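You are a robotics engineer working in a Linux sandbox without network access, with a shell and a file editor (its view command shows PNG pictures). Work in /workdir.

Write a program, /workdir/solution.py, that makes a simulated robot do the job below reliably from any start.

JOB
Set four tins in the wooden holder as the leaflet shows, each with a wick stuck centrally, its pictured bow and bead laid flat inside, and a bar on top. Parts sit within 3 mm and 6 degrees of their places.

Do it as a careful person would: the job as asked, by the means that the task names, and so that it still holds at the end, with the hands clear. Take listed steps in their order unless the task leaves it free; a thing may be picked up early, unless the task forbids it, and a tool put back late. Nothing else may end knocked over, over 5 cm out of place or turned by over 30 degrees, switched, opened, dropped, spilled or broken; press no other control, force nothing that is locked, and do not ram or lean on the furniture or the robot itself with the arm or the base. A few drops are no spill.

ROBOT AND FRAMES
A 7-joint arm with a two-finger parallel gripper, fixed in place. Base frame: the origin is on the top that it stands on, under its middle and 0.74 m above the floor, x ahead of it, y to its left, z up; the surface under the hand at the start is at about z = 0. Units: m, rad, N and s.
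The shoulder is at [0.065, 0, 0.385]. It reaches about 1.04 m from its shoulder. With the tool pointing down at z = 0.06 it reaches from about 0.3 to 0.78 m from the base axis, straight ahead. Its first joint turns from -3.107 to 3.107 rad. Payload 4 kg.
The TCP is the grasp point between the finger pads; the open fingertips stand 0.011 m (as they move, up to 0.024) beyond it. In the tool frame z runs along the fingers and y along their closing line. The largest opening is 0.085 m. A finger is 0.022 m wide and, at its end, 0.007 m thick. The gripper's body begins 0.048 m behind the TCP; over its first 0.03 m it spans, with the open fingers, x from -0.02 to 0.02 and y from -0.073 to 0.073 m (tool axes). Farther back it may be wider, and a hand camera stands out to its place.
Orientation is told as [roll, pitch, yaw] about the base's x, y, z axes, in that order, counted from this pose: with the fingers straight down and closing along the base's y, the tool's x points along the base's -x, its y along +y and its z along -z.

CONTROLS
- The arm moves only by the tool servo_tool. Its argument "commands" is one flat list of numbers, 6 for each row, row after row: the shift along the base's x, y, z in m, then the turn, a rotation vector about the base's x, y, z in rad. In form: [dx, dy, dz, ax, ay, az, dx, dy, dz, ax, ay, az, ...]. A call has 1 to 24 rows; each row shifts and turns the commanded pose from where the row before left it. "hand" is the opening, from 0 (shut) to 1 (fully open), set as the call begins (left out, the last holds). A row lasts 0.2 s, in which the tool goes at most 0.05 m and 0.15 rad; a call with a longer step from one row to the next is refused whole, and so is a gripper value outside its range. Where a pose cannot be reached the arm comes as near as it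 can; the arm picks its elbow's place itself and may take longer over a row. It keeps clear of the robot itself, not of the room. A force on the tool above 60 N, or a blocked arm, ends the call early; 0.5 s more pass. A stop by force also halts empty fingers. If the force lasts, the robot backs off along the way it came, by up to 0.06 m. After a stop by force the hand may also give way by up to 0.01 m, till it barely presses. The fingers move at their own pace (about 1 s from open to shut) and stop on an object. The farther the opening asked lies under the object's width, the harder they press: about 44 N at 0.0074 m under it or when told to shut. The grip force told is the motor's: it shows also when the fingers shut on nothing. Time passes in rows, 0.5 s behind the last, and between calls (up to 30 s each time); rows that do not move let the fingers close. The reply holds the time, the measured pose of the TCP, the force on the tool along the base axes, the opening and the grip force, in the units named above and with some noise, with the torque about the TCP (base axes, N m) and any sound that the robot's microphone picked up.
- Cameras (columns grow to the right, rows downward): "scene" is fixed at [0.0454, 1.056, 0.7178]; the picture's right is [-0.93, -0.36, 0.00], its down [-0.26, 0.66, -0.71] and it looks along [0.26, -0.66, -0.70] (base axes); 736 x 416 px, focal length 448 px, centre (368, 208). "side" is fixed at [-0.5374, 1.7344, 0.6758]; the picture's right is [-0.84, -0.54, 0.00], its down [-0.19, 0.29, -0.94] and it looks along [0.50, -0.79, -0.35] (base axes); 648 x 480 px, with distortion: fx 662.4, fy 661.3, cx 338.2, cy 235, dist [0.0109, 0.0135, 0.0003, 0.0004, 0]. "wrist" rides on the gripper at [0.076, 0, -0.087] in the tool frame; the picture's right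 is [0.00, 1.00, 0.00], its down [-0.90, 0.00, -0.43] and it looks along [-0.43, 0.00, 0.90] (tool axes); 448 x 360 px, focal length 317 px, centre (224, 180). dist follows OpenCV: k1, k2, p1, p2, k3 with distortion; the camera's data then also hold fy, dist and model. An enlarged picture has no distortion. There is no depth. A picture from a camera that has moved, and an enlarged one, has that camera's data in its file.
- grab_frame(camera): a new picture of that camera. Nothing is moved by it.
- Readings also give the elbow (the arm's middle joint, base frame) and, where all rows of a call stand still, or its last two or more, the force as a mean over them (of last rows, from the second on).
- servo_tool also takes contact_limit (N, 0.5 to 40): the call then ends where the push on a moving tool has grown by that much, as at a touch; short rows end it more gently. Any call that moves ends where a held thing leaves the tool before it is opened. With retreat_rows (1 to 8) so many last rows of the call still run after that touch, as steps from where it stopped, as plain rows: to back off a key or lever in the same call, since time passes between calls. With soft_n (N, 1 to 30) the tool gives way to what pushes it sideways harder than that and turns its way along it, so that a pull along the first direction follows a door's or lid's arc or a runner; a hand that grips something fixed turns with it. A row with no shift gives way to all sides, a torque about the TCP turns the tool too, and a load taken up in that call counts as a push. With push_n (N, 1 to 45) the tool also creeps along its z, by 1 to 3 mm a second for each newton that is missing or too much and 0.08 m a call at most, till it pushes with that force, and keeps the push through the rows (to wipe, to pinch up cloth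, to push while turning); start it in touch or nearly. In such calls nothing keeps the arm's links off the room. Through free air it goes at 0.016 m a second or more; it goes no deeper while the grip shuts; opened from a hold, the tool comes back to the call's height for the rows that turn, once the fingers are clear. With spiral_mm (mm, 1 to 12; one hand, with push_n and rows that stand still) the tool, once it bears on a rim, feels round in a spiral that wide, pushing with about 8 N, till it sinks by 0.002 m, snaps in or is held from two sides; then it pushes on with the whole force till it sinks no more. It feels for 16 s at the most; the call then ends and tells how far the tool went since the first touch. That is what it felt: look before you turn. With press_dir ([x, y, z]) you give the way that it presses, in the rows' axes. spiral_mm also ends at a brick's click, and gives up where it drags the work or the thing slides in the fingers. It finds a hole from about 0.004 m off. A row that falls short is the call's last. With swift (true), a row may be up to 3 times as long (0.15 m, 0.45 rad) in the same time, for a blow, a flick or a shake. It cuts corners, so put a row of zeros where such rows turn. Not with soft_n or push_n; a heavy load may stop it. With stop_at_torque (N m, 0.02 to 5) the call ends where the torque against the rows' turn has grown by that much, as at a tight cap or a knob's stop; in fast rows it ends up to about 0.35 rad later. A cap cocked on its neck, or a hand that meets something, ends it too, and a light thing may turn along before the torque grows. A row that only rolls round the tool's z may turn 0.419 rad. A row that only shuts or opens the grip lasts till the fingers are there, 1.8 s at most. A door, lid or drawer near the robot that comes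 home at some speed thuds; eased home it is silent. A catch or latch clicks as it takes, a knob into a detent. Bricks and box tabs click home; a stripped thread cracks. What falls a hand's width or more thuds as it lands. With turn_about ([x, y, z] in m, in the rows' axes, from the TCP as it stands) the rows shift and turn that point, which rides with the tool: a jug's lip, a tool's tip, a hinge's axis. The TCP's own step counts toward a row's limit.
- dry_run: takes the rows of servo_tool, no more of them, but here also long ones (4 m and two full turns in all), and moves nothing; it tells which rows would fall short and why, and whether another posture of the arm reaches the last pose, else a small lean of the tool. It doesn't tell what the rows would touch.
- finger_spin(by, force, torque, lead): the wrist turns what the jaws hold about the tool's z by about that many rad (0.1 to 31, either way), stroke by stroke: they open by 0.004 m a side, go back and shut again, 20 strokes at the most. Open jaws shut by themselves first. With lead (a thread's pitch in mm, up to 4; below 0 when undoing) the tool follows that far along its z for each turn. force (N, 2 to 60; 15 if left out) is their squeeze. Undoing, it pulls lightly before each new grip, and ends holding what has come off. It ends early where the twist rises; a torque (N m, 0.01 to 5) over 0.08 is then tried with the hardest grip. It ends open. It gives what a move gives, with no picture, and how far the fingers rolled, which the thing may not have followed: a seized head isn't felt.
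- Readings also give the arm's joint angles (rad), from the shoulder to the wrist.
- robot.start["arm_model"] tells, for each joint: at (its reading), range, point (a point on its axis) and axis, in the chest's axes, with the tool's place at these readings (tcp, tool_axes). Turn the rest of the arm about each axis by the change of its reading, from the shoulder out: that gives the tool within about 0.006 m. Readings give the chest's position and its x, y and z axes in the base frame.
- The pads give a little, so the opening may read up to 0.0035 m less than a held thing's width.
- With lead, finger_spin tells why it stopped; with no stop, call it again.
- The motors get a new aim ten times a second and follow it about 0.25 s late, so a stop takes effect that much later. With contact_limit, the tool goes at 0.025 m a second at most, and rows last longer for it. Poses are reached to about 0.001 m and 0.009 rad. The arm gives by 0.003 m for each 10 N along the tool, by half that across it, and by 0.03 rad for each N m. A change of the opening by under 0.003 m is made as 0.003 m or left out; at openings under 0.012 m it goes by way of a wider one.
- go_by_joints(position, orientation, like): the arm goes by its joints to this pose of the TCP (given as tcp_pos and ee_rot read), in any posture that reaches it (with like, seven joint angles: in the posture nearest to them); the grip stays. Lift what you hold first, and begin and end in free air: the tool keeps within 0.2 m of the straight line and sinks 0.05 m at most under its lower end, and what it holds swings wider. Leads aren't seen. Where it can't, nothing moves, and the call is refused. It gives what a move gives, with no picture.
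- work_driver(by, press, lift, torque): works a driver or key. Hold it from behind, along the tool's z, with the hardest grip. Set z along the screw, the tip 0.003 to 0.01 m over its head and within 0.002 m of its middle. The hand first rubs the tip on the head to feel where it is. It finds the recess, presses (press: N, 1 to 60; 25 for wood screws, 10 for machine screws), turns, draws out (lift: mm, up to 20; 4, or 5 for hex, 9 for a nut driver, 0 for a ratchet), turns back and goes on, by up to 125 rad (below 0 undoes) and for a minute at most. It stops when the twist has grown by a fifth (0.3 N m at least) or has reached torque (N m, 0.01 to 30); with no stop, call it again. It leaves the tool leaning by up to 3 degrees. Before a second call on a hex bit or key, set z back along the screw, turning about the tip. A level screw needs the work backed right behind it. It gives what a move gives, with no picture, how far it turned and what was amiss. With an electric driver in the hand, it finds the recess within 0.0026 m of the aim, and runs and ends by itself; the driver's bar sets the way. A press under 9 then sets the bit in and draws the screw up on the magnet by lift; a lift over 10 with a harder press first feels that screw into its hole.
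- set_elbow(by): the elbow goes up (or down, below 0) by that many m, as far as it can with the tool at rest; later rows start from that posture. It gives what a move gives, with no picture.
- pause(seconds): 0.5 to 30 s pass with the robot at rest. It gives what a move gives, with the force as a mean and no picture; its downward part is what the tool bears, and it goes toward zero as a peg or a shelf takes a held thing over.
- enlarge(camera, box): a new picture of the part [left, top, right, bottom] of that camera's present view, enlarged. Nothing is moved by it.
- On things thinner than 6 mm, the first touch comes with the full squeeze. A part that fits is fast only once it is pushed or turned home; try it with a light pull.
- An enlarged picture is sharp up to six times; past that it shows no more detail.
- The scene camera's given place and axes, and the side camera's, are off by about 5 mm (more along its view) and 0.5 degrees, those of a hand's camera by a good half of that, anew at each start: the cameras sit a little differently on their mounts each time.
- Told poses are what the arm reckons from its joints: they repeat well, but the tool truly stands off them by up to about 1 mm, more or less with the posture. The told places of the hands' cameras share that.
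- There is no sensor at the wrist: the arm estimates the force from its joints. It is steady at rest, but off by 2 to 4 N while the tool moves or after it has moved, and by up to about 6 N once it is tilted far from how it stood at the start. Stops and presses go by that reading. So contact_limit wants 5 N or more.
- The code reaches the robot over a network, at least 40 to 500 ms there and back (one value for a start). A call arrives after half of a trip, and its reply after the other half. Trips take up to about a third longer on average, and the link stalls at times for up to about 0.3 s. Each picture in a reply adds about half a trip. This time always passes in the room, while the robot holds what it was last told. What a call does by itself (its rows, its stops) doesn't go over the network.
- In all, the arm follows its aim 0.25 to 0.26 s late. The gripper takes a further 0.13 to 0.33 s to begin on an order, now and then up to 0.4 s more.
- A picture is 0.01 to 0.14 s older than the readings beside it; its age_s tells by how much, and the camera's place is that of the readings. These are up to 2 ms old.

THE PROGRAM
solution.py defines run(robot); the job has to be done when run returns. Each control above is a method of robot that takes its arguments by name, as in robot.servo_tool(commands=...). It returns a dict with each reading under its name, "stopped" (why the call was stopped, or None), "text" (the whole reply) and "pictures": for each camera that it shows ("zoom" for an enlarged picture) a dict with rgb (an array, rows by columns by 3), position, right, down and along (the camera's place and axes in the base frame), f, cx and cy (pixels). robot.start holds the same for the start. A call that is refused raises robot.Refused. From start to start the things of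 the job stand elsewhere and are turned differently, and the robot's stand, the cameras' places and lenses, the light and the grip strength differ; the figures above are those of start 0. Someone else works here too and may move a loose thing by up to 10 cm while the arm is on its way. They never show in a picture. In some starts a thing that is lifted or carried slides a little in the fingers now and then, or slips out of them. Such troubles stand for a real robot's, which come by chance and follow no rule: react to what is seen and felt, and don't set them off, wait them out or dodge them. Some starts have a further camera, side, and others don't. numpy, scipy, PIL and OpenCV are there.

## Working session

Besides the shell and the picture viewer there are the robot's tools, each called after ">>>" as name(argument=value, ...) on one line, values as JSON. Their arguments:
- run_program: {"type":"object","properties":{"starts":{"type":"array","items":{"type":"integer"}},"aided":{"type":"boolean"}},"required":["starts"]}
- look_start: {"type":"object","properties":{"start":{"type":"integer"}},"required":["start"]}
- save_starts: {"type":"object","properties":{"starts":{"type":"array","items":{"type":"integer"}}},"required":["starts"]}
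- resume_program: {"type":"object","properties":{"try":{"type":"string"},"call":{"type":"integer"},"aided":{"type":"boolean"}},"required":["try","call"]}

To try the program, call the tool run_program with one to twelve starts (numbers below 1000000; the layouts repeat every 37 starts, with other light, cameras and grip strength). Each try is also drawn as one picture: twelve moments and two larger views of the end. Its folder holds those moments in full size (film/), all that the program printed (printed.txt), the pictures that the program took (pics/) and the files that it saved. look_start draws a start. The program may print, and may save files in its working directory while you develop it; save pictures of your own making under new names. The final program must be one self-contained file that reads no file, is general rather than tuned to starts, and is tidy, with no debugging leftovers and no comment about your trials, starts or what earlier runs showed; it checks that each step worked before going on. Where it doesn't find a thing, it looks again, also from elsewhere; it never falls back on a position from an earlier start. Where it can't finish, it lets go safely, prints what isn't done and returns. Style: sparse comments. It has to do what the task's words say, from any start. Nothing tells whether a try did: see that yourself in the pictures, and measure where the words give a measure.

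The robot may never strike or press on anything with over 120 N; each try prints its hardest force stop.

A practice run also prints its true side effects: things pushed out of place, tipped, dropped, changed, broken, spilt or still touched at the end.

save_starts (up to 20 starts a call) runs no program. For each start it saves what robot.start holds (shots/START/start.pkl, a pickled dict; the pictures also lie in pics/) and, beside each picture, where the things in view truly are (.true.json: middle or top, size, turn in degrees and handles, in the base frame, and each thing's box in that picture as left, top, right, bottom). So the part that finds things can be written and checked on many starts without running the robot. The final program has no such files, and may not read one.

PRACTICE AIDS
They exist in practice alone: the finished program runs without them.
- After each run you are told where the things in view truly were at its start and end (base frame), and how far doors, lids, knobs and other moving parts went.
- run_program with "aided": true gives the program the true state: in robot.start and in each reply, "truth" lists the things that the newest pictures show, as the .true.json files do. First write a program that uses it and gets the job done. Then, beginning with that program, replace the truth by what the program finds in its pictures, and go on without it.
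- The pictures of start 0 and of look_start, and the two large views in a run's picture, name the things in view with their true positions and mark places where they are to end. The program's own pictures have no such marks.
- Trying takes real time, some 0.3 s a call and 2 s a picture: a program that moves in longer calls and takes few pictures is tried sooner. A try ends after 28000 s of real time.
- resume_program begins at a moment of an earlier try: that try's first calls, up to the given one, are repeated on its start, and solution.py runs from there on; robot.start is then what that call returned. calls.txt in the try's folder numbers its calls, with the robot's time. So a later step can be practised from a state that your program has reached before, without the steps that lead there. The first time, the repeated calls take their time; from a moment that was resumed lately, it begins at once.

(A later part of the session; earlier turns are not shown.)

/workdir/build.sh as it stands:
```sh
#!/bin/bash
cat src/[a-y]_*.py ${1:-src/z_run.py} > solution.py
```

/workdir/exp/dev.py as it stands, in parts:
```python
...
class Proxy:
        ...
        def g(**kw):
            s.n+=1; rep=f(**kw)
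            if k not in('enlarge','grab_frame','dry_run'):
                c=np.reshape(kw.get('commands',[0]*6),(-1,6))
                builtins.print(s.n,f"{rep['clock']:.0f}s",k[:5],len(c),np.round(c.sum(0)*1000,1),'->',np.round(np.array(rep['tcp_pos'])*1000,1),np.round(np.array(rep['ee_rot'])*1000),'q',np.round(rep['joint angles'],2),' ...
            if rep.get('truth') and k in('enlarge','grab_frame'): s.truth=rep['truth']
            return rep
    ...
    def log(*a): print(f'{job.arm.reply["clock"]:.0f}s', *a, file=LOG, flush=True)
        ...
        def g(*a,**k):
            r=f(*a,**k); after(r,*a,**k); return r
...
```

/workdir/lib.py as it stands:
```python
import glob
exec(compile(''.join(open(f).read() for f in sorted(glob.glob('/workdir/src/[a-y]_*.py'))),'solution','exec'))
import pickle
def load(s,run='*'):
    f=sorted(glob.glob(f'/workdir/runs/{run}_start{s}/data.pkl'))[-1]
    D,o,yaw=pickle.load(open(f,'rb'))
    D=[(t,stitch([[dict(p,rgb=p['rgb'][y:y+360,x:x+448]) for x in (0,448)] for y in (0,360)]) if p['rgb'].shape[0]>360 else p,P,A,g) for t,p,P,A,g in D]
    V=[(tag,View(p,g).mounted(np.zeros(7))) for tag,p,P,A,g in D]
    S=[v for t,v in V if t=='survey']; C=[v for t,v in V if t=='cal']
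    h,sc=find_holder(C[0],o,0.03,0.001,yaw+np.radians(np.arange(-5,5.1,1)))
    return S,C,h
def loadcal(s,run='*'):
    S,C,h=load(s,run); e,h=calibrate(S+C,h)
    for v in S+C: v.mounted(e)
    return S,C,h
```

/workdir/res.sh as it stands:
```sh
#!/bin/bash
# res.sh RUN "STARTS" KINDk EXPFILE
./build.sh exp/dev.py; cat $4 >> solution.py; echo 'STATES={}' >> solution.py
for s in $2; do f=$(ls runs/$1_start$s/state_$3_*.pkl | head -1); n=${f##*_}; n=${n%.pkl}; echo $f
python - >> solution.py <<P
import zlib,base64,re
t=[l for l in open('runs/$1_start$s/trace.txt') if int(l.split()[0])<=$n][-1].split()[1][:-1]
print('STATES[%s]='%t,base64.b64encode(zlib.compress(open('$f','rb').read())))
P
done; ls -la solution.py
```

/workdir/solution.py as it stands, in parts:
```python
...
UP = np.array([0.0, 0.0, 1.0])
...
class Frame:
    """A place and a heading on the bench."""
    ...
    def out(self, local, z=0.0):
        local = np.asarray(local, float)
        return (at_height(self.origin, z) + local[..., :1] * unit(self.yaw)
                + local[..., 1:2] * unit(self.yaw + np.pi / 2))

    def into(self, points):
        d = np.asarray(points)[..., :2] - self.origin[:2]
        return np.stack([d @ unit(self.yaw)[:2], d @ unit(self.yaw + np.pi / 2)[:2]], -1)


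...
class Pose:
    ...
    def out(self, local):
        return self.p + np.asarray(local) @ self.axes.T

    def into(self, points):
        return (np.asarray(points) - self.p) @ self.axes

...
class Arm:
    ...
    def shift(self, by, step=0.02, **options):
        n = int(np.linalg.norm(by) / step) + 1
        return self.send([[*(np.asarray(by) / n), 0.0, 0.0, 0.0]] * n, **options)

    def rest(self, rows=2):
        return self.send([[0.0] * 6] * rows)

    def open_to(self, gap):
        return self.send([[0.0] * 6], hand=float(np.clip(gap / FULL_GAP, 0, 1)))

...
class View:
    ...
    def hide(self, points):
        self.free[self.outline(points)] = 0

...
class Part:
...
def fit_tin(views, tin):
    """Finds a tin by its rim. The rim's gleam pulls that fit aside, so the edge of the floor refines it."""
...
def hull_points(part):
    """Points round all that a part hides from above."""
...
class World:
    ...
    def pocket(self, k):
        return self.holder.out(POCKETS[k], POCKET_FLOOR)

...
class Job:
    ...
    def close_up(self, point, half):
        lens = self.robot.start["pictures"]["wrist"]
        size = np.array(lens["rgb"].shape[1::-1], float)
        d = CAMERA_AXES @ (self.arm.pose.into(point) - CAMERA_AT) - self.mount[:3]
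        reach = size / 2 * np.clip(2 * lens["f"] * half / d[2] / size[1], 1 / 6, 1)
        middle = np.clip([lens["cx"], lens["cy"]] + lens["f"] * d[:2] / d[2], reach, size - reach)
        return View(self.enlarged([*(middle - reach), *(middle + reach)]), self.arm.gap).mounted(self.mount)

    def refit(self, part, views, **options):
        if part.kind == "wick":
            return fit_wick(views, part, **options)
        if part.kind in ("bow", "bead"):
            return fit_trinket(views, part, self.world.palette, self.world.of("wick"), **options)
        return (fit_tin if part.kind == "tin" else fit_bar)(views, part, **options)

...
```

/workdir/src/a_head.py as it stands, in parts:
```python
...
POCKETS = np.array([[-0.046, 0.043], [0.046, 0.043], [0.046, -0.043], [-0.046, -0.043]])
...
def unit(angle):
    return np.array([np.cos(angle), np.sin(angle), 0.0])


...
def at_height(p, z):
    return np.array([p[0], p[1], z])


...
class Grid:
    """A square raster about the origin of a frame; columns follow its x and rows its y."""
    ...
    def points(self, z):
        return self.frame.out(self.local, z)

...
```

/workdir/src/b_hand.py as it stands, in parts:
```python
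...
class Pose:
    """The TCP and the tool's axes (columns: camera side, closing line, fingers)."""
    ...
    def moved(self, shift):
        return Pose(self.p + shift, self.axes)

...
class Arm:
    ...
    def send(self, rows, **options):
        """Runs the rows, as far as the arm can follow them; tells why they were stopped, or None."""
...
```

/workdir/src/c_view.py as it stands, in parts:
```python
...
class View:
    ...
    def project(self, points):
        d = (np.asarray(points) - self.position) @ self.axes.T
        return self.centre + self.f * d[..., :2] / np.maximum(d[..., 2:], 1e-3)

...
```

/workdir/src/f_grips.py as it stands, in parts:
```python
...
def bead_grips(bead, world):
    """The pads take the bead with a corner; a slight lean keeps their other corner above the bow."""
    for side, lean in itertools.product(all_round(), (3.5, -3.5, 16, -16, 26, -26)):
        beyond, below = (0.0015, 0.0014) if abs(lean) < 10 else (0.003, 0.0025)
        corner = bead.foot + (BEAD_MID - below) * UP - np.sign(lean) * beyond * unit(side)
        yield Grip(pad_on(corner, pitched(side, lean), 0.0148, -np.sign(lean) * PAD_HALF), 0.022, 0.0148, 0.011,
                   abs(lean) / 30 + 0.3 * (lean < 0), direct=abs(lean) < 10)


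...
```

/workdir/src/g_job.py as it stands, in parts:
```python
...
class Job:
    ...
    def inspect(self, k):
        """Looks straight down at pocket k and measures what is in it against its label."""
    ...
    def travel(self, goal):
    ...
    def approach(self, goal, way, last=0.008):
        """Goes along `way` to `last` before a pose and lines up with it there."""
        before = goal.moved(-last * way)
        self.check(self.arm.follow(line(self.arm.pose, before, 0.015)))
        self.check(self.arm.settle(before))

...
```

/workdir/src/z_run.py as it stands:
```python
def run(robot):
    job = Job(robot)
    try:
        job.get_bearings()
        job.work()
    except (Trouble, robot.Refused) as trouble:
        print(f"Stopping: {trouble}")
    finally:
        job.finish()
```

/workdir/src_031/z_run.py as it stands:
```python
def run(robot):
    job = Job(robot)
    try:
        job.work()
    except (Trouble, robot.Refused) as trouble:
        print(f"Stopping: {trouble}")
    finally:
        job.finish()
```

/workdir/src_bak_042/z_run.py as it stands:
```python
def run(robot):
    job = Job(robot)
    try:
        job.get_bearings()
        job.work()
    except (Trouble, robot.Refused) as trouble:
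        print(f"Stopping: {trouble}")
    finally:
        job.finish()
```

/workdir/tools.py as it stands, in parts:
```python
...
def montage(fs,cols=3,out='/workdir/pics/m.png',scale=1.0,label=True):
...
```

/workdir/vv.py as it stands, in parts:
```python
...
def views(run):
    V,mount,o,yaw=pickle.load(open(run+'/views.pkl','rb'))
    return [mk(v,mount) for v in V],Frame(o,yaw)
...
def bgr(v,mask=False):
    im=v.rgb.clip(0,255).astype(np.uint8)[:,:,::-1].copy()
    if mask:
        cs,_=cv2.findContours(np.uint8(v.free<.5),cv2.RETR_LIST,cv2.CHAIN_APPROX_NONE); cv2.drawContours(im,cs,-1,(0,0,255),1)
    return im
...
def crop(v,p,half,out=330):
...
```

```bash
cd /workdir; r=$(ls -d runs/05*_start3 | tail -1); echo $r; grep -E ' W |INSP' $r/log.txt | tr -s ' ' | cut -c1-200
```

```text
runs/055_start3
1277s W start hand [-0.93 -0.49] 63.4 F [-1. 1. 0.2] bead [-14.42 0.52] tin [0.02 1.15] tip [-2.23 1.71] 0.91
1279s W down hand [-1.73 0.11] 60.3 F [0.5 1.4 0.3] bead [-14.37 0.39] tin [0.09 1.04] tip [-1.77 1.58] 0.93
1280s W down hand [-1.53 0.31] 59.3 F [-0.2 0.9 -0.6] bead [-14.21 0.3 ] tin [0.28 0.99] tip [-1.91 1.85] 0.85
1282s W down hand [-1.63 0.41] 58.0 F [ 0.2 -0.4 -0.8] bead [-14.54 0.74] tin [0.14 1.26] tip [-2.08 2.05] 0.86
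1284s W down hand [-1.53 0.71] 57.8 F [ 0.1 -0.8 0.9] bead [-14.64 0.8 ] tin [0.16 1.16] tip [-2.02 1.66] 0.85
1285s W down hand [-1.63 0.51] 57.7 F [-0.1 -0.8 2.2] bead [-14.53 0.89] tin [0.1 1.04] tip [-2.42 1.73] 0.73
1287s W down hand [-1.63 0.71] 57.5 F [-0.2 -1.5 4.4] bead [-14.45 0.84] tin [0.22 1.25] tip [-2.42 2.13] 0.76
1288s W down hand [-1.43 0.71] 57.5 F [-0.4 -0.9 6.2] bead [-14.34 0.89] tin [0.28 1.32] tip [-2.11 2.19] 0.83
1290s W up hand [-1.53 0.71] 57.5 F [ 0.6 -1.1 4.2] bead [-14.48 0.82] tin [0.29 1.26] tip [-2.56 2.2 ] 0.75
1291s W up hand [-1.53 0.51] 57.7 F [ 0. -0.3 2.4] bead [-14.3 0.81] tin [0.16 0.98] tip [-2.32 1.83] 0.81
1293s W up hand [-1.53 0.01] 57.9 F [ 0.4 -1.1 0.4] bead [-14.25 0.87] tin [0.21 0.72] tip [-2.25 1.41] 0.84
1295s W open hand [-1.33 0.01] 57.2 F [ 1.1 -1.1 -0.7] bead [-11.78 -4.85] tin [0.22 0.95] tip [-1.96 1.39] 0.81
```

```bash
cd /workdir; cat > mk4.sh <<'S'
./build.sh exp/dev.py; cat exp/x4.py >> solution.py; python - >> solution.py <<'P'
import zlib,base64
print('STATES={0:',base64.b64encode(zlib.compress(open('runs/053_start3/state_bar3_276.pkl','rb').read())),'}')
P
S
cat > exp/x4.py <<'E'
def experiment(job,log):
    arm=job.arm; k=3; f=Frame(job.world.pocket(k),job.holder.yaw)
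    def look(tag):
        b=job.done['bead'][k]; t=job.done['tin'][k]; v=job.close_up(t.middle,0.034)
        bar=Part('bar',arm.pose.out([0,0,0.028]),job.holder.yaw+np.pi/2); v.hide(hull_points(bar))
        log('  W',tag,'hand',f.into(arm.pose.p)*1000,round(arm.pose.p[2]*1000,1),arm.gap,'F',arm.force,'bead',f.into(job.refit(b,[v]).foot)*1000,'tin',f.into(fit_tin([v],t).foot)*1000,'bow',f.into(job.refit(job.done['bow'][k],[v]).foot)*1000)
    def to(z):
        for i in range(8):
            left=arm.pose.p[2]-z
            if left<0.00015: break
            arm.shift(-min(left*0.7,0.003)*UP,0.001)
    look('start'); arm.shift(np.array([-0.4,0.2,-2.5])/1000,0.003)
    to(0.0585); look('at')
    for i,lift in enumerate((0.0,0.0005,0.001,0.0)):
        arm.open_to(0.022); look('open')
        if i==3: break
        arm.open_to(0.011); arm.rest(1); look('shut'); arm.shift(lift*UP); look('lift')
    arm.shift(0.065*UP,0.012)
E
sh mk4.sh
```

```text
(no output)
```

>>> resume_program(try="053_start3", call=894)

```text
start 3: the program ran to its end; ended at 1307 s after 33 calls; force stops 0; side effects: none; picture: runs/056_start3/film.png
truly, at the start (base frame, m): unwicked tin middle [0.12, 0.551, 0.013], turned -132.0 degrees; tabbed wick middle [0.37, 0.138, 0.027], turned 128.0 degrees; puffy black bow middle [0.292, 0.302, 0.008], turned -86.0 degrees; large yellow bead middle [0.245, 0.261, 0.011], turned -96.0 degrees; wick bar middle [0.38, 0.756, 0.006], turned -162.0 degrees; unwicked tin middle [0.225, 0.766, 0.013], turned 167.0 degrees; tabbed wick middle [0.174, 0.402, 0.027], turned 73.0 degrees; puffy red bow middle [0.209, 0.31, 0.008], turned -111.0 degrees; large green bead middle [0.329, 0.252, 0.011], turned -96.0 degrees; wick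 bar middle [0.405, 0.669, 0.006], turned -27.0 degrees; unwicked tin middle [0.305, 0.59, 0.013], turned 101.0 degrees; tabbed wick middle [0.148, 0.476, 0.027], turned -62.0 degrees; puffy blue bow middle [0.334, 0.298, 0.008], turned -96.0 degrees; large pink bead middle [0.204, 0.265, 0.011], turned -96.0 degrees; wick bar middle [0.448, 0.555, 0.006], turned -121.0 degrees; unwicked tin middle [0.108, 0.66, 0.013], turned 0.0 degrees
truly, at the end (base frame, m): unwicked tin middle [0.332, 0.493, 0.019], turned -162.0 degrees; tabbed wick middle [0.331, 0.493, 0.035], turned -170.0 degrees; puffy black bow middle [0.345, 0.493, 0.013], turned -90.0 degrees; large yellow bead middle [0.319, 0.493, 0.016], turned -155.0 degrees; wick bar middle [0.238, 0.408, 0.035], turned -90.0 degrees; unwicked tin middle [0.24, 0.408, 0.019], turned 153.0 degrees; tabbed wick middle [0.331, 0.408, 0.035], turned 86.0 degrees; puffy red bow middle [0.345, 0.409, 0.013], turned -91.0 degrees; large green bead middle [0.319, 0.407, 0.016], turned -154.0 degrees; wick bar middle [0.331, 0.407, 0.035], turned 90.0 degrees; unwicked tin middle [0.332, 0.407, 0.019], turned 100.0 degrees; tabbed wick middle [0.238, 0.408, 0.035], turned -47.0 degrees; puffy blue bow middle [0.251, 0.495, 0.013], turned -90.0 degrees; large pink bead middle [0.225, 0.493, 0.016], turned -153.0 degrees; wick bar middle [0.238, 0.493, 0.035], turned -90.0 degrees; unwicked tin middle [0.239, 0.494, 0.019], turned -16.0 degrees
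Not done: bow 2, bow 3, bow 4, bar 4
real 20
```

```bash
cd /workdir; r=$(ls -d runs/0[5-9]*_start* | tail -1); echo $r; grep -E ' W |INSP' $r/log.txt | tr -s ' ' | cut -c1-200
```

```text
runs/056_start3
1277s W start hand [-0.93 -0.49] 63.4 0.014 F [-1. 1. 0.3] bead [-14.44 0.52] tin [0.02 1.15] bow [12.06 0.33]
1282s W at hand [-2.43 0.01] 58.2 0.014 F [ 1.1 0.6 -1.2] bead [-14.3 0.28] tin [0.14 0.99] bow [12.21 0.07]
1284s W open hand [-2.33 0.21] 58.4 0.0216 F [ 0.9 0.9 -1.4] bead [-13.96 -4.02] tin [0.17 1.04] bow [12.29 0.07]
1286s W shut hand [-2.33 0.21] 58.4 0.014 F [ 1.2 0.8 -1.2] bead [-13.93 0.77] tin [0.14 0.96] bow [12.21 0.1 ]
1288s W lift hand [-2.33 0.21] 58.4 0.014 F [ 1. 0.8 -1.2] bead [-13.92 0.94] tin [0.15 0.98] bow [12.2 0.12]
1289s W open hand [-1.33 0.21] 58.3 0.0216 F [ 0.2 1. -0.6] bead [-13.01 -4.36] tin [0. 1.06] bow [12.23 0.17]
1292s W shut hand [-1.73 0.11] 58.3 0.014 F [ 0.2 1. -1.6] bead [-14.14 0.82] tin [-0. 1.04] bow [12.05 0.22]
1294s W lift hand [-1.73 0.11] 58.3 0.014 F [ 0.1 0.9 -1.6] bead [-14.12 0.75] tin [-0. 1.04] bow [12.04 0.22]
1296s W open hand [-1.73 0.11] 58.2 0.0216 F [ 0.1 1.1 -1.5] bead [-13.18 -4.28] tin [-0.01 1.09] bow [12.13 0.22]
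1299s W shut hand [-1.73 0.11] 58.3 0.014 F [ 0.2 1.2 -1.5] bead [-14.46 0.85] tin [0.01 1.03] bow [12.04 0.25]
1300s W lift hand [-1.93 0.11] 59.5 0.014 F [-0.6 0.9 -0.8] bead [-13.6 0.74] tin [0.24 1.12] bow [12.29 0.31]
1302s W open hand [-1.83 0.11] 59.5 0.0216 F [-0.6 0.6 -0.7] bead [-13.09 -4.14] tin [0.2 1.22] bow [12.28 0.36]
```

```bash
cd /workdir; cat > exp/x4.py <<'E'
def experiment(job,log):
    arm=job.arm; k=3; f=Frame(job.world.pocket(k),job.holder.yaw)
    def look(tag):
        b=job.done['bead'][k]; t=job.done['tin'][k]; v=job.close_up(t.middle,0.034)
        bar=Part('bar',arm.pose.out([0,0,0.028]),job.holder.yaw+np.pi/2); v.hide(hull_points(bar))
        log('  W',tag,'hand',f.into(arm.pose.p)*1000,round(arm.pose.p[2]*1000,1),arm.gap,'F',arm.force,'bead',f.into(job.refit(b,[v]).foot)*1000,'tin',f.into(fit_tin([v],t).foot)*1000,'bow',f.into(job.refit(job.done['bow'][k],[v]).foot)*1000)
    look('start')
    if arm.gap<0.02: arm.open_to(0.022); arm.rest(1)
    arm.shift(0.065*UP,0.012)
    job.done['bar'][k]=Part('bar',f.out([-0.0014,0.0005],0.030),job.holder.yaw+np.pi/2); job.inspect(k)
E
sh mk4.sh
```

```text
(no output)
```

>>> resume_program(try="053_start3", call=895)

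```text
start 3: the program ran to its end; ended at 1292 s after 12 calls; force stops 0; side effects: none; picture: runs/057_start3/film.png
truly, at the start (base frame, m): unwicked tin middle [0.12, 0.551, 0.013], turned -132.0 degrees; tabbed wick middle [0.37, 0.138, 0.027], turned 128.0 degrees; puffy black bow middle [0.292, 0.302, 0.008], turned -86.0 degrees; large yellow bead middle [0.245, 0.261, 0.011], turned -96.0 degrees; wick bar middle [0.38, 0.756, 0.006], turned -162.0 degrees; unwicked tin middle [0.225, 0.766, 0.013], turned 167.0 degrees; tabbed wick middle [0.174, 0.402, 0.027], turned 73.0 degrees; puffy red bow middle [0.209, 0.31, 0.008], turned -111.0 degrees; large green bead middle [0.329, 0.252, 0.011], turned -96.0 degrees; wick bar middle [0.405, 0.669, 0.006], turned -27.0 degrees; unwicked tin middle [0.305, 0.59, 0.013], turned 101.0 degrees; tabbed wick middle [0.148, 0.476, 0.027], turned -62.0 degrees; puffy blue bow middle [0.334, 0.298, 0.008], turned -96.0 degrees; large pink bead middle [0.204, 0.265, 0.011], turned -96.0 degrees; wick bar middle [0.448, 0.555, 0.006], turned -121.0 degrees; unwicked tin middle [0.108, 0.66, 0.013], turned 0.0 degrees
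truly, at the end (base frame, m): unwicked tin middle [0.332, 0.493, 0.019], turned -162.0 degrees; tabbed wick middle [0.331, 0.493, 0.035], turned -170.0 degrees; puffy black bow middle [0.345, 0.493, 0.013], turned -90.0 degrees; large yellow bead middle [0.319, 0.493, 0.016], turned -155.0 degrees; wick bar middle [0.238, 0.408, 0.035], turned -90.0 degrees; unwicked tin middle [0.24, 0.407, 0.019], turned 153.0 degrees; tabbed wick middle [0.331, 0.408, 0.035], turned 86.0 degrees; puffy red bow middle [0.345, 0.409, 0.013], turned -91.0 degrees; large green bead middle [0.319, 0.407, 0.016], turned -154.0 degrees; wick bar middle [0.331, 0.407, 0.035], turned 90.0 degrees; unwicked tin middle [0.332, 0.407, 0.019], turned 100.0 degrees; tabbed wick middle [0.238, 0.408, 0.035], turned -47.0 degrees; puffy blue bow middle [0.251, 0.495, 0.013], turned -90.0 degrees; large pink bead middle [0.225, 0.493, 0.016], turned -153.0 degrees; wick bar middle [0.238, 0.493, 0.035], turned -90.0 degrees; unwicked tin middle [0.239, 0.494, 0.019], turned -16.0 degrees
Not done: bow 2, bow 3, bow 4, bead 4
real 6
```

```bash
cd /workdir; r=$(ls -d runs/0[5-9]*_start* | tail -1); echo $r; grep -E ' W |INSP' $r/log.txt | tr -s ' ' | cut -c1-260
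```

```text
runs/057_start3
1279s W start hand [-1.73 0.41] 57.6 0.014 F [0.4 1. 0.9] bead [-14.54 0.63] tin [-0.11 1.22] bow [11.88 0.4 ]
1288s INSPECT #3 3 | tin [-0.02 0.4 ] 0.0 m0.13 s1.00 | wick [-2.37 0.54] 0.0 m0.81 s1.00 | bow [12.06 0.32] 3.5 m1.01 s0.91 | bead [-13.54 -4.68] 0.0 minf s0.95 | bar [-1.74 0.6 ] 0.1 m0.61 s1.00
```

```bash
cd /workdir; cat > /tmp/p.py <<'E'
import sys; sys.path.insert(0,'/workdir')
from vv import *
ims=[]
for run,ns in (('056',(1,2,3,5)),('054',(1,2,3,5))):
    V,h=views(f'runs/{run}_start3')
    for n in ns:
        im,mark=crop(V[min(n,len(V)-1)],h.out(POCKETS[3],0.014),0.03,330); cv2.putText(im,f'{run} {n}',(3,14),0,.5,(0,255,255)); ims.append(im)
montage(ims,4)
E
python /tmp/p.py
```

```text
(no output)
```

View /workdir/pics/m.png

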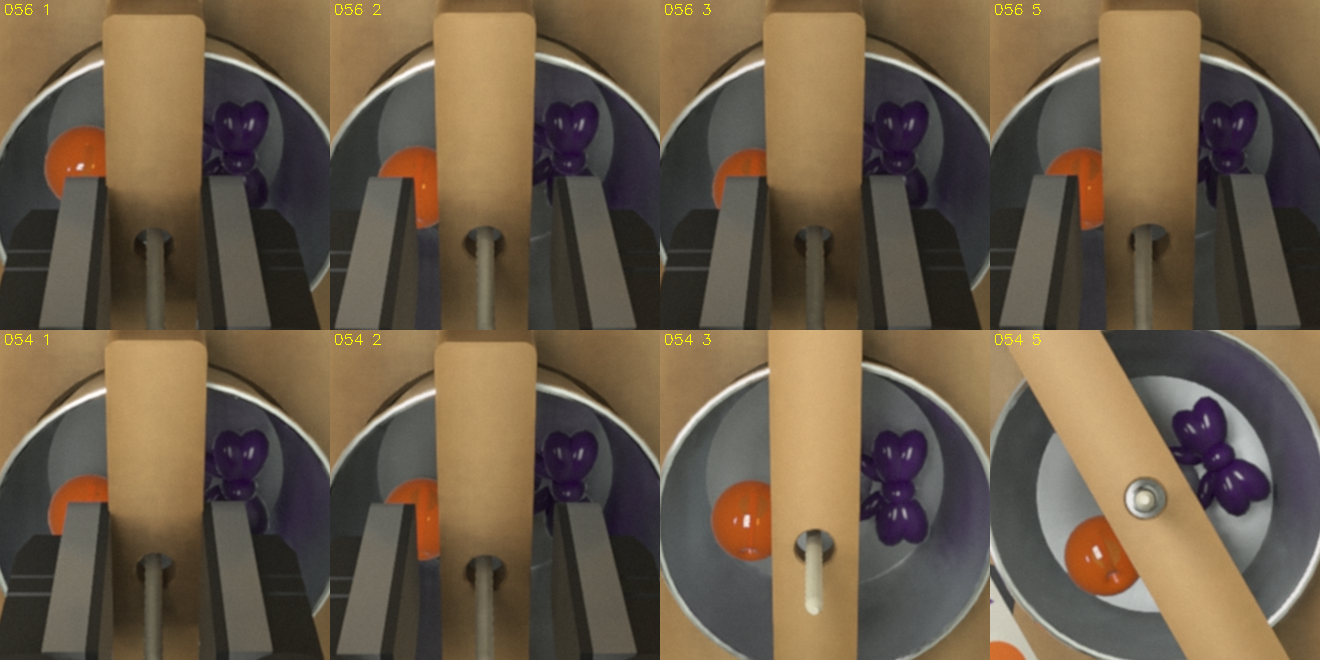

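```bash
cd /workdir; cat > exp/x4.py <<'E'
def experiment(job,log):
    arm=job.arm; k=3; f=Frame(job.world.pocket(k),job.holder.yaw)
    def to(z):
        for i in range(8):
            left=arm.pose.p[2]-z
            if left<0.0003: break
            arm.shift(-min(left*0.8,0.003)*UP,0.001)
    arm.shift(np.array([-0.4,0.2,-1.5])/1000,0.003); to(0.0598); over=arm.pose
    job.done['bar'][k]=bar=Part('bar',f.out([-0.0014,0.0005],0.030),job.holder.yaw+np.pi/2)
    for i,drop in enumerate((0,0.001,0.002,0.003,0.001,0.002,0.004,0.002)):
        log('  W release at',round(arm.pose.p[2]*1000,1),f.into(arm.pose.p)*1000)
        arm.open_to(0.022); arm.rest(1); arm.shift(0.065*UP,0.012); job.inspect(k)
        if not job.done['bead'][k].flat: break
        arm.open_to(0.022); g=Pose(at_height(bar.foot,0.0583),over.axes); job.travel(g.moved(0.05*UP)); job.approach(g,-UP,0.0)
        arm.open_to(0.011); arm.rest(1); z=arm.pose.p[2]; arm.shift((drop+0.0012)*UP,0.001); log('  W drop',round((arm.pose.p[2]-z)*1000,1))
    arm.open_to(0.022); arm.shift(0.065*UP,0.012)
E
sh mk4.sh
```

```text
(no output)
```

>>> resume_program(try="053_start3", call=894)

```text
start 3: the program ran to its end; ended at 1297 s after 17 calls; force stops 0; side effects: none; picture: runs/058_start3/film.png
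truly, at the start (base frame, m): unwicked tin middle [0.12, 0.551, 0.013], turned -132.0 degrees; tabbed wick middle [0.37, 0.138, 0.027], turned 128.0 degrees; puffy black bow middle [0.292, 0.302, 0.008], turned -86.0 degrees; large yellow bead middle [0.245, 0.261, 0.011], turned -96.0 degrees; wick bar middle [0.38, 0.756, 0.006], turned -162.0 degrees; unwicked tin middle [0.225, 0.766, 0.013], turned 167.0 degrees; tabbed wick middle [0.174, 0.402, 0.027], turned 73.0 degrees; puffy red bow middle [0.209, 0.31, 0.008], turned -111.0 degrees; large green bead middle [0.329, 0.252, 0.011], turned -96.0 degrees; wick bar middle [0.405, 0.669, 0.006], turned -27.0 degrees; unwicked tin middle [0.305, 0.59, 0.013], turned 101.0 degrees; tabbed wick middle [0.148, 0.476, 0.027], turned -62.0 degrees; puffy blue bow middle [0.334, 0.298, 0.008], turned -96.0 degrees; large pink bead middle [0.204, 0.265, 0.011], turned -96.0 degrees; wick bar middle [0.448, 0.555, 0.006], turned -121.0 degrees; unwicked tin middle [0.108, 0.66, 0.013], turned 0.0 degrees
truly, at the end (base frame, m): unwicked tin middle [0.332, 0.493, 0.019], turned -162.0 degrees; tabbed wick middle [0.331, 0.493, 0.035], turned -170.0 degrees; puffy black bow middle [0.345, 0.493, 0.013], turned -90.0 degrees; large yellow bead middle [0.319, 0.493, 0.016], turned -155.0 degrees; wick bar middle [0.239, 0.408, 0.035], turned -90.0 degrees; unwicked tin middle [0.24, 0.408, 0.019], turned 153.0 degrees; tabbed wick middle [0.331, 0.408, 0.035], turned 86.0 degrees; puffy red bow middle [0.345, 0.409, 0.013], turned -91.0 degrees; large green bead middle [0.319, 0.407, 0.016], turned -154.0 degrees; wick bar middle [0.331, 0.407, 0.035], turned 90.0 degrees; unwicked tin middle [0.332, 0.407, 0.019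], turned 100.0 degrees; tabbed wick middle [0.238, 0.408, 0.035], turned -47.0 degrees; puffy blue bow middle [0.251, 0.495, 0.013], turned -90.0 degrees; large pink bead middle [0.225, 0.493, 0.016], turned -153.0 degrees; wick bar middle [0.238, 0.493, 0.035], turned -90.0 degrees; unwicked tin middle [0.239, 0.494, 0.019], turned -16.0 degrees
Not done: bow 2, bow 3, bow 4, bead 4
real 9
```

```bash
cd /workdir; r=$(ls -d runs/0[5-9]*_start* | tail -1); echo $r; grep -E ' W |INSP' $r/log.txt | tr -s ' ' | sed 's/ 0.0 m/ m/g; s/ s[01]\.[0-9]*//g' | cut -c1-260
```

```text
runs/058_start3
1281s W release at 58.9 [-1.33 0.11]
1290s INSPECT #2 3 | tin [0.27 0.43] m0.17 | wick [-2.07 0.58] m0.78 | bow [12.38 0.35] 3.3 m1.11 | bead [-13.38 -4.58] minf | bar [-1.15 0.78] 0.2 m0.49
```

```bash
cd /workdir; python - <<'E'
s=open('exp/x4.py').read()
s=s.replace("arm.shift(np.array([-0.4,0.2,-1.5])/1000,0.003); to(0.0598); over=arm.pose","arm.shift(np.array([-0.4,0.2,-2.3])/1000,0.001); over=arm.pose; job.close_up(job.done['tin'][k].middle,0.034)")
s=s.replace("(0,0.001,0.002,0.003,0.001,0.002,0.004,0.002)","(0.001,0.002,0.003,0.0,0.001,0.002,0.004,0.002)")
open('exp/x4.py','w').write(s)
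E
sh mk4.sh
```

```text
(no output)
```

>>> resume_program(try="053_start3", call=894)

```text
start 3: the program ran to its end; ended at 1295 s after 15 calls; force stops 0; side effects: none; picture: runs/059_start3/film.png
truly, at the start (base frame, m): unwicked tin middle [0.12, 0.551, 0.013], turned -132.0 degrees; tabbed wick middle [0.37, 0.138, 0.027], turned 128.0 degrees; puffy black bow middle [0.292, 0.302, 0.008], turned -86.0 degrees; large yellow bead middle [0.245, 0.261, 0.011], turned -96.0 degrees; wick bar middle [0.38, 0.756, 0.006], turned -162.0 degrees; unwicked tin middle [0.225, 0.766, 0.013], turned 167.0 degrees; tabbed wick middle [0.174, 0.402, 0.027], turned 73.0 degrees; puffy red bow middle [0.209, 0.31, 0.008], turned -111.0 degrees; large green bead middle [0.329, 0.252, 0.011], turned -96.0 degrees; wick bar middle [0.405, 0.669, 0.006], turned -27.0 degrees; unwicked tin middle [0.305, 0.59, 0.013], turned 101.0 degrees; tabbed wick middle [0.148, 0.476, 0.027], turned -62.0 degrees; puffy blue bow middle [0.334, 0.298, 0.008], turned -96.0 degrees; large pink bead middle [0.204, 0.265, 0.011], turned -96.0 degrees; wick bar middle [0.448, 0.555, 0.006], turned -121.0 degrees; unwicked tin middle [0.108, 0.66, 0.013], turned 0.0 degrees
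truly, at the end (base frame, m): unwicked tin middle [0.332, 0.493, 0.019], turned -162.0 degrees; tabbed wick middle [0.331, 0.493, 0.035], turned -170.0 degrees; puffy black bow middle [0.345, 0.493, 0.013], turned -90.0 degrees; large yellow bead middle [0.319, 0.493, 0.016], turned -155.0 degrees; wick bar middle [0.239, 0.408, 0.035], turned -90.0 degrees; unwicked tin middle [0.24, 0.408, 0.019], turned 153.0 degrees; tabbed wick middle [0.331, 0.408, 0.035], turned 86.0 degrees; puffy red bow middle [0.345, 0.409, 0.013], turned -91.0 degrees; large green bead middle [0.319, 0.407, 0.016], turned -154.0 degrees; wick bar middle [0.331, 0.407, 0.035], turned 90.0 degrees; unwicked tin middle [0.332, 0.407, 0.019], turned 100.0 degrees; tabbed wick middle [0.238, 0.408, 0.035], turned -47.0 degrees; puffy blue bow middle [0.251, 0.495, 0.013], turned -90.0 degrees; large pink bead middle [0.225, 0.493, 0.016], turned -153.0 degrees; wick bar middle [0.238, 0.493, 0.035], turned -90.0 degrees; unwicked tin middle [0.239, 0.494, 0.019], turned -16.0 degrees
Not done: bow 2, bow 3, bow 4, bead 4
real 7
```

```bash
cd /workdir; r=$(ls -d runs/0[5-9]*_start* | tail -1); echo $r; grep -E ' W |INSP' $r/log.txt | tr -s ' ' | sed 's/ 0.0 m/ m/g; s/ s[01]\.[0-9]*//g' | cut -c1-260
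```

```text
runs/059_start3
1279s W release at 61.4 [-1.33 0.51]
1288s INSPECT #3 3 | tin [0.23 0.44] m0.17 | wick [-2.11 0.58] m0.78 | bow [12.33 0.37] 3.3 m1.09 | bead [-11.34 -4.91] minf | bar [-1.03 0.77] 0.1 m0.44
```

```bash
cd /workdir; grep -n "def sees_through" -A22 src/d_find.py; cat > /tmp/p.py <<'E'
import sys; sys.path.insert(0,'/workdir')
from vv import *
V,h=views('runs/053_start3')
ims=[]
for n,k,b in ((8,0,(-14.29,.31)),(19,1,(-12.29,.05)),(28,2,(-13.11,-.18)),(37,3,(-14.11,.55))):
    v=V[n]; f=Frame(h.out(POCKETS[k]+np.array(b)/1000,0),h.yaw)
    g=Grid(f,0.0105,0.000055); P=v.project(g.points(0.015).reshape(-1,3)).reshape(*g.shape,2).astype(np.float32)
    im=cv2.remap(bgr(v),P[...,0],P[...,1],cv2.INTER_CUBIC); ims.append(im)
    d=v.eye-f.out([0,0],0.015) if hasattr(v,'eye') else v.position-f.out([0,0],0.015); print(np.degrees(f.into(f.origin+d)/d[2]))
montage(ims,4)
E
python /tmp/p.py
```

```text
458:def sees_through(view, bead):
459-    """Whether the grey floor shows through a bead's hole; a gleam is grey as well, but brighter."""
460-    grid = Grid(Frame(bead.foot), 0.005, 0.00025)
461-    rgb, radius = view.sample(grid.points(bead.middle[2])) + 10, np.linalg.norm(grid.local, axis=-1)
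462-    body, middle = np.median(rgb[radius > 0.002], axis=0), rgb[radius < 0.0008]
463-    strong, weak = body.argmax(), body.argmin()
464-    dull = np.log(middle[:, strong] / middle[:, weak]) < 0.35 * np.log(body[strong] / body[weak])
465-    return (dull & (middle[:, strong] < 1.6 * body[strong])).sum() >= 3
466-
[ 2.79 -0.09]
[2.65 0.67]
[2.61 0.05]
[2.99 0.13]
```

View /workdir/pics/m.png

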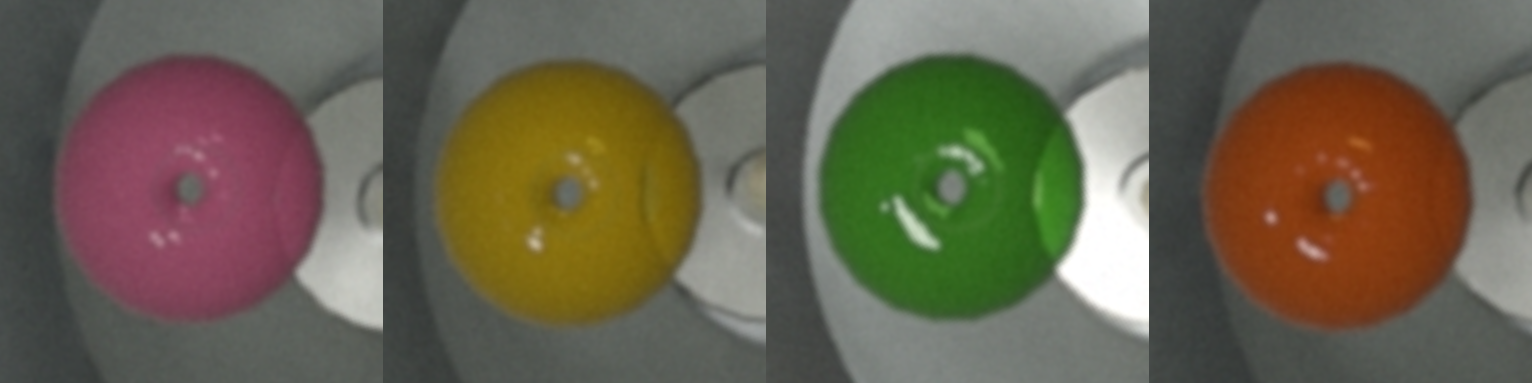

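```bash
cd /workdir; ./res.sh 043 "3" bead0 exp/w3.py >/dev/null
```

```text
(no output)
```

>>> resume_program(try="043_start3", call=582)

```text
start 3: the program ran to its end; ended at 1143 s after 278 calls; force stops 0; side effects: none; picture: runs/060_start3/film.png
truly, at the start (base frame, m): unwicked tin middle [0.12, 0.551, 0.013], turned -132.0 degrees; tabbed wick middle [0.37, 0.138, 0.027], turned 128.0 degrees; puffy black bow middle [0.292, 0.302, 0.008], turned -86.0 degrees; large yellow bead middle [0.245, 0.261, 0.011], turned -96.0 degrees; wick bar middle [0.38, 0.756, 0.006], turned -162.0 degrees; unwicked tin middle [0.225, 0.766, 0.013], turned 167.0 degrees; tabbed wick middle [0.174, 0.402, 0.027], turned 73.0 degrees; puffy red bow middle [0.209, 0.31, 0.008], turned -111.0 degrees; large green bead middle [0.329, 0.252, 0.011], turned -96.0 degrees; wick bar middle [0.405, 0.669, 0.006], turned -27.0 degrees; unwicked tin middle [0.305, 0.59, 0.013], turned 101.0 degrees; tabbed wick middle [0.148, 0.476, 0.027], turned -62.0 degrees; puffy blue bow middle [0.334, 0.298, 0.008], turned -96.0 degrees; large pink bead middle [0.204, 0.265, 0.011], turned -96.0 degrees; wick bar middle [0.448, 0.555, 0.006], turned -121.0 degrees; unwicked tin middle [0.108, 0.66, 0.013], turned 0.0 degrees
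truly, at the end (base frame, m): unwicked tin middle [0.332, 0.494, 0.019], turned -164.0 degrees; tabbed wick middle [0.33, 0.493, 0.035], turned -171.0 degrees; puffy black bow middle [0.343, 0.493, 0.013], turned -76.0 degrees; large yellow bead middle [0.316, 0.495, 0.015], turned -153.0 degrees; wick bar middle [0.38, 0.756, 0.006], turned -162.0 degrees; unwicked tin middle [0.24, 0.407, 0.019], turned 153.0 degrees; tabbed wick middle [0.33, 0.407, 0.035], turned 86.0 degrees; puffy red bow middle [0.344, 0.407, 0.013], turned -90.0 degrees; large green bead middle [0.318, 0.407, 0.016], turned -153.0 degrees; wick bar middle [0.405, 0.669, 0.006], turned -27.0 degrees; unwicked tin middle [0.332, 0.407, 0.019], turned 100.0 degrees; tabbed wick middle [0.238, 0.408, 0.035], turned -47.0 degrees; puffy blue bow middle [0.251, 0.495, 0.013], turned -93.0 degrees; large pink bead middle [0.224, 0.492, 0.016], turned -154.0 degrees; wick bar middle [0.448, 0.555, 0.006], turned -121.0 degrees; unwicked tin middle [0.239, 0.493, 0.019], turned -17.0 degrees
Not done: bow 1, bow 2, bead 1, bead 2, bead 4, bar 1, bar 2, bar 3, bar 4
real 159
```

```bash
cd /workdir; r=$(ls -d runs/0[5-9]*_start* | tail -1); echo $r; grep -E ' W |INSP|took' $r/log.txt | tr -s ' ' | sed 's/ 0.0 m/ m/g; s/ s[01]\.[0-9]*//g; s/ q .*//; s/False//; s/gap 0.0//; s/^[0-9]*s//' | grep -v '\[-0.4 ' | cut -c1-160
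```

```text
runs/060_start3
 INSPECT #1 0 | tin [-0.23 -0.3 ] m0.13 | wick [-2.7 0.39] m0.91 | bow [10.59 0.74] -0.3 m0.74
 took 14 17.1
 W [ 0.1 0. -60.7] at [-5.51 -0.19] z 42.4 14 Fz 1.1  tin [-0.06 -0.49] bow [10.99 0.97] -1.3
 W [-1.3 -0. 0. ] at [-7.11 0.41] z 42.6 14 Fz -0.7  tin [-0.28 -0.42] bow [10.93 0.97] -0.4
 W [ 0. 0. -9.] at [-7.41 0.61] z 38.7 14 Fz -0.6 True tin [ 0.09 -0.47] bow [11.46 2.26] -0.7
 W [ 0. 0. -5.1] at [-7.11 0.71] z 38.7 14 Fz -0.6 True tin [-0.06 -0.41] bow [11.46 2.21] -1.2
 W [ 1.8 -1.2 2. ] at [-5.31 -0.79] z 40.8 14 Fz -0.9  tin [-0.41 -0.27] bow [11.66 2.34] -0.5
 W [-1.3 -0. 0. ] at [-6.61 -1.29] z 40.5 14 Fz 0.0  tin [-0.43 -0.47] bow [11.63 2.33] -0.3
 W [-0.3 -0. 0. ] at [-7.21 -1.29] z 40.6 14 Fz 0.1  tin [-0.35 -0.42] bow [11.62 2.39] -0.4
 W [ 0. 0. -9.] at [-6.71 -0.89] z 38.7 14 Fz -1.1 True tin [-0.26 -0.07] bow [11.67 2.15] -0.7
 W [ 0. 0. -7.1] at [-6.71 -0.89] z 38.7 14 Fz -1.8 True tin [-0.14 -0.09] bow [11.46 2.1 ] -0.6
 W [0. 0. 0.] at [-7.31 -0.89] z 39.0 176 Fz -0.6  tin [-0.33 -0.13] bow [11.63 2.03] -2.8
 W [0. 0. 0.] at [-7.31 -0.79] z 39.0 176 Fz -0.7  tin [-0.36 -0.11] bow [11.65 2.05] -2.7
 W [ 1. 0. 12.] at [-6.21 -0.69] z 51.4 18 Fz -1.7  tin [-0.24 -0.37] bow [11.37 2.05] -2.8
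 INSPECT #24 0 | tin [-0.32 -0.26] m0.14 | wick [-2.76 0.5 ] m0.94 | bow [11.12 1.79] -2.8 m1.07 | bead [-15.81 -0.97] m1.12
 INSPECT #26 1 | tin [0.5 0.09] m0.17 | wick [-1.31 -0.01] m0.61 | bow [11.78 -0.47] -0.1 m0.93
 took 144 18.1
 W [ -0.2 -0.5 -60.8] at [-2.11 0.49] z 40.9 144 Fz -1.1  tin [0.9 0.04] bow [11.14 -0.66] -2.1
 W [-1.5 -0. 0. ] at [-3.61 -0.31] z 40.7 144 Fz -1.1  tin [0.89 0.12] bow [11.09 -0.72] -1.2
 W [-0.2 -0. 0. ] at [-5.01 0.79] z 40.7 144 Fz -1.1  tin [0.91 0.07] bow [11.02 -0.62] -1.2
 W [ 0. 0. -9.] at [-4.51 0.79] z 39.4 144 Fz -1.0 True tin [0.8 0.16] bow [11.47 -0.52] -0.9
 W [ 0. 0. -7.7] at [-4.41 0.69] z 39.4 144 Fz -1.2 True tin [0.78 0.16] bow [11.68 -0.64] -1.3
 W [ 3.3 -0.5 2. ] at [-1.31 -0.41] z 41.5 144 Fz -2.8  tin [0.8 0.21] bow [11.81 -1.19] -0.5
 W [-1.2 -0. 0. ] at [-2.41 0.29] z 41.4 144 Fz -1.7  tin [1.06 0.07] bow [11.86 -1.12] -0.3
 W [-0.3 -0. 0. ] at [-2.41 0.29] z 41.3 144 Fz -1.7  tin [0.95 0.09] bow [11.99 -1.1 ] -0.3
 W [-0.3 -0. 0. ] at [-3.51 -0.01] z 41.3 144 Fz -2.2  tin [0.76 0.16] bow [12.03 -1.1 ] 0.5
 W [ 0. 0. -9.] at [-3.11 0.49] z 39.3 144 Fz -0.9 True tin [0.86 0.42] bow [12.36 -0.78] 0.1
 W [ 0. 0. -7.] at [-3.11 0.39] z 39.2 144 Fz -0.9 True tin [0.93 0.48] bow [12.37 -0.77] 0.4
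 W [2.2 0.1 2. ] at [-1.01 -0.31] z 41.1 144 Fz -0.7  tin [0.92 0.22] bow [12.3 -1.49] -0.2
 W [0. 0.4 0.1] at [-1.01 -0.31] z 41.1 144 Fz -0.6  tin [1.08 0.25] bow [12.15 -1.52] -0.3
 W [0. 0.4 0.1] at [-1.31 0.79] z 41.5 144 Fz -0.3  tin [1.17 0.44] bow [11.86 -1.55] -1.0
 W [-1.2 -0. 0. ] at [-2.51 0.69] z 41.2 144 Fz 0.5  tin [0.74 0.03] bow [12.38 -1.38] 0.0
 W [ 0. 0. -9.] at [-2.11 0.59] z 39.5 144 Fz 1.1 True tin [ 1.23 -0.06] bow [12.17 -1.44] -0.7
 W [ 0. 0. -7.3] at [-2.11 0.79] z 39.5 144 Fz 0.9 True tin [ 1.32 -0.06] bow [12.1 -1.39] -0.4
 W [0. 0. 0.] at [-2.11 0.69] z 39.4 18 Fz -0.6  tin [0.34 0.68] bow [10.3 -0.47] 14.1
 W [0. 0. 0.] at [-2.11 0.69] z 39.5 18 Fz -0.5  tin [0.29 0.68] bow [12.16 -0.37] 0.7
 W [ 1. 0. 12.] at [-2.11 0.69] z 51.5 184 Fz -2.7  tin [0.09 0.7 ] bow [10.46 -0.35] 13.9
 INSPECT #60 1 | tin [-0.07 0.51] m0.17 | wick [-1.99 0.35] m0.67 | bow [10.93 0.16] 13.9 m2.32 | bead [-15.59 1.95] m1.19
 INSPECT #62 2 | tin [ 0.12 -0.38] m0.13 | wick [-1.6 0.05] m0.59 | bow [11.44 0.63] 0.1 m0.86
 took 14 16.7
 W [ -0.6 0.1 -60.4] at [-4.13 -0.81] z 41.3 14 Fz -1.1  tin [ 0.2 -0.39] bow [11.46 0.84] -1.4
 W [-1.6 -0. 0. ] at [-6.53 -0.21] z 41.4 14 Fz -1.3  tin [ 0.45 -0.24] bow [11.11 0.89] -0.9
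 W [ 0. 0. -9.] at [-6.23 0.19] z 38.7 14 Fz -0.9 True tin [ 0.06 -0.16] bow [11.47 0.79] -1.7
 W [ 0. 0. -6.3] at [-6.03 0.39] z 38.7 14 Fz -0.6 True tin [ 0.2 -0.1] bow [11.42 0.85] -1.9
 W [ 2.4 -0.5 2. ] at [-3.93 -0.91] z 41.2 14 Fz -1.2  tin [ 0.37 -0.1 ] bow [11.41 1.02] -0.4
 W [ 0.1 0.4 -0.3] at [-4.03 -1.01] z 41.1 14 Fz -1.2  tin [ 0.61 -0.05] bow [11.27 1.12] 0.7
 W [ 0.2 0.5 -0.2] at [-3.13 0.19] z 40.1 14 Fz 1.1  tin [ 0.44 -0.22] bow [11.56 0.91] 0.9
 W [-0.3 -0.1 0.3] at [-4.03 0.29] z 40.6 14 Fz -1.3  tin [ 0.35 -0.34] bow [11.38 0.87] -1.6
 W [-1.3 -0. 0. ] at [-5.43 0.39] z 40.3 14 Fz -1.4  tin [ 0.33 -0.17] bow [11.35 0.91] -1.5
 W [ 0. 0. -9.] at [-5.23 0.29] z 39.1 14 Fz -1.7 True tin [ 0.12 -0.26] bow [11.56 0.75] -2.0
 W [ 0. 0. -7.8] at [-5.33 0.19] z 39.1 14 Fz -0.9 True tin [ 0.3 -0.24] bow [11.6 1.14] 0.1
 W [ 2. -0.8 2. ] at [-3.83 -1.41] z 41.1 14 Fz -0.3  tin [ 0.39 -0.26] bow [11.6 0.33] 0.7
 W [0.3 0.4 0. ] at [-3.33 -0.01] z 41.0 14 Fz 0.1  tin [ 0.62 -0.22] bow [11.29 0.19] -0.7
 W [-1.4 -0. 0. ] at [-4.83 -0.91] z 40.9 14 Fz 0.3  tin [ 0.35 -0.13] bow [11.37 0.34] -0.2
 W [ 0. 0. -9.] at [-4.33 -0.61] z 39.0 14 Fz 0.0 True tin [ 0.28 -0.29] bow [11.58 0.47] 0.6
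 W [ 0. 0. -7.1] at [-4.43 -0.51] z 39.0 14 Fz -0.4 True tin [ 0.18 -0.3 ] bow [11.59 0.71] 1.7
 W [0. 0. 0.] at [-4.53 -0.61] z 38.9 176 Fz -1.2  tin [ 0.38 -0.36] bow [11.52 0.64] -0.0
 W [0. 0. 0.] at [-4.53 -0.61] z 38.9 176 Fz -1.0  tin [ 0.35 -0.36] bow [11.6 0.52] 0.1
 W [ 1. 0. 12.] at [-4.03 -0.61] z 51.2 176 Fz -1.6  tin [0.24 0.09] bow [11.37 0.38] -0.4
 INSPECT #95 2 | tin [-0.1 -0.34] m0.12 | wick [-1.89 0.05] m0.63 | bow [11.58 0.17] 0.3 m0.91 | bead [-13.35 -0.37] m0.28
 INSPECT #97 3 | tin [0.32 0.6 ] m0.23 | wick [-1.86 0.71] m0.72 | bow [11.26 1.15] 2.5 m0.86
 took 136 17.6
 W [ -0.5 0.2 -61. ] at [-4.73 -0.89] z 41.6 136 Fz -0.4  tin [0.55 0.65] bow [10.67 0.5 ] 2.2
 W [0.5 0.4 0.1] at [-3.83 0.41] z 41.7 136 Fz -0.4  tin [0.52 0.42] bow [11.11 0.3 ] 0.7
 W [-1.4 -0. 0. ] at [-5.13 0.31] z 41.6 136 Fz 0.0  tin [0.95 0.54] bow [10.56 0.41] 1.4
 W [-0.3 -0. 0. ] at [-5.03 0.31] z 41.7 136 Fz 0.0  tin [0.72 0.63] bow [10.96 0.35] 0.6
 W [ 0. 0. -9.] at [-5.93 -0.29] z 39.5 136 Fz -0.8 True tin [0.55 0.57] bow [10.96 0.25] 2.5
 W [ 0. 0. -6.8] at [-6.03 0.81] z 39.1 136 Fz -1.8 True tin [0.53 0.53] bow [11.02 -0.04] 1.5
 W [ 2.8 -0.9 2. ] at [-3.13 -0.29] z 41.1 136 Fz -1.3  tin [0.33 0.44] bow [11.48 -0.06] 0.7
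 W [-1.5 -0. 0. ] at [-5.13 0.01] z 41.0 136 Fz -1.1  tin [0.69 0.69] bow [11.13 -0.06] 1.5
 W [ 0. 0. -9.] at [-4.93 -0.09] z 39.4 136 Fz -0.5 True tin [0.53 0.52] bow [11.3 0.07] 3.7
 W [ 0. 0. -7.4] at [-5.23 -0.19] z 39.1 136 Fz -1.1 True tin [0.4 0.48] bow [11.79 -0.27] 4.0
 W [0. 0. 0.] at [-5.03 -0.19] z 39.1 176 Fz -1.1  tin [0.4 0.49] bow [11.77 -0.33] 3.6
 W [0. 0. 0.] at [-5.13 -0.19] z 39.1 176 Fz -1.2  tin [0.41 0.49] bow [11.81 -0.36] 3.2
 W [ 1. 0. 12.] at [-3.93 -0.39] z 50.7 176 Fz -1.2  tin [0.07 0.26] bow [11.81 -0.46] 2.6
 INSPECT #122 3 | tin [0.11 0.62] m0.21 | wick [-2.27 0.75] m0.80 | bow [11.93 0.2 ] 2.4 m0.96 | bead [-14.53 5.87] minf
```

```bash
cd /workdir; sed -i 's/(3.5, -3.5, 16, -16, 26, -26)/(6.5, -6.5, 16, -16, 26, -26)/; s/(0.0015, 0.0014) if abs(lean) < 10/(0.002, 0.0015) if abs(lean) < 10/' src/f_grips.py; cat > exp/x4.py <<'E'
TILT=0.025
def experiment(job,log):
    arm=job.arm; k=3; f=Frame(job.world.pocket(k),job.holder.yaw)
    a=TILT*unit(job.holder.yaw); s=np.array([-0.4,0.2,-2.8])/1000-np.cross(a,-0.022*UP)
    arm.send([[*(s/2),*(a/2)]]*2); arm.rest(1)
    job.done['bar'][k]=bar=Part('bar',f.out([-0.0014,0.0005],0.030),job.holder.yaw+np.pi/2)
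    log('  W release at',round(arm.pose.p[2]*1000,1),f.into(arm.pose.p)*1000,arm.reply['ee_rot']); job.close_up(job.done['tin'][k].middle,0.034)
    arm.open_to(0.022); arm.rest(1); arm.shift(0.065*UP,0.012); job.inspect(k)
E
sh mk4.sh
```

```text
(no output)
```

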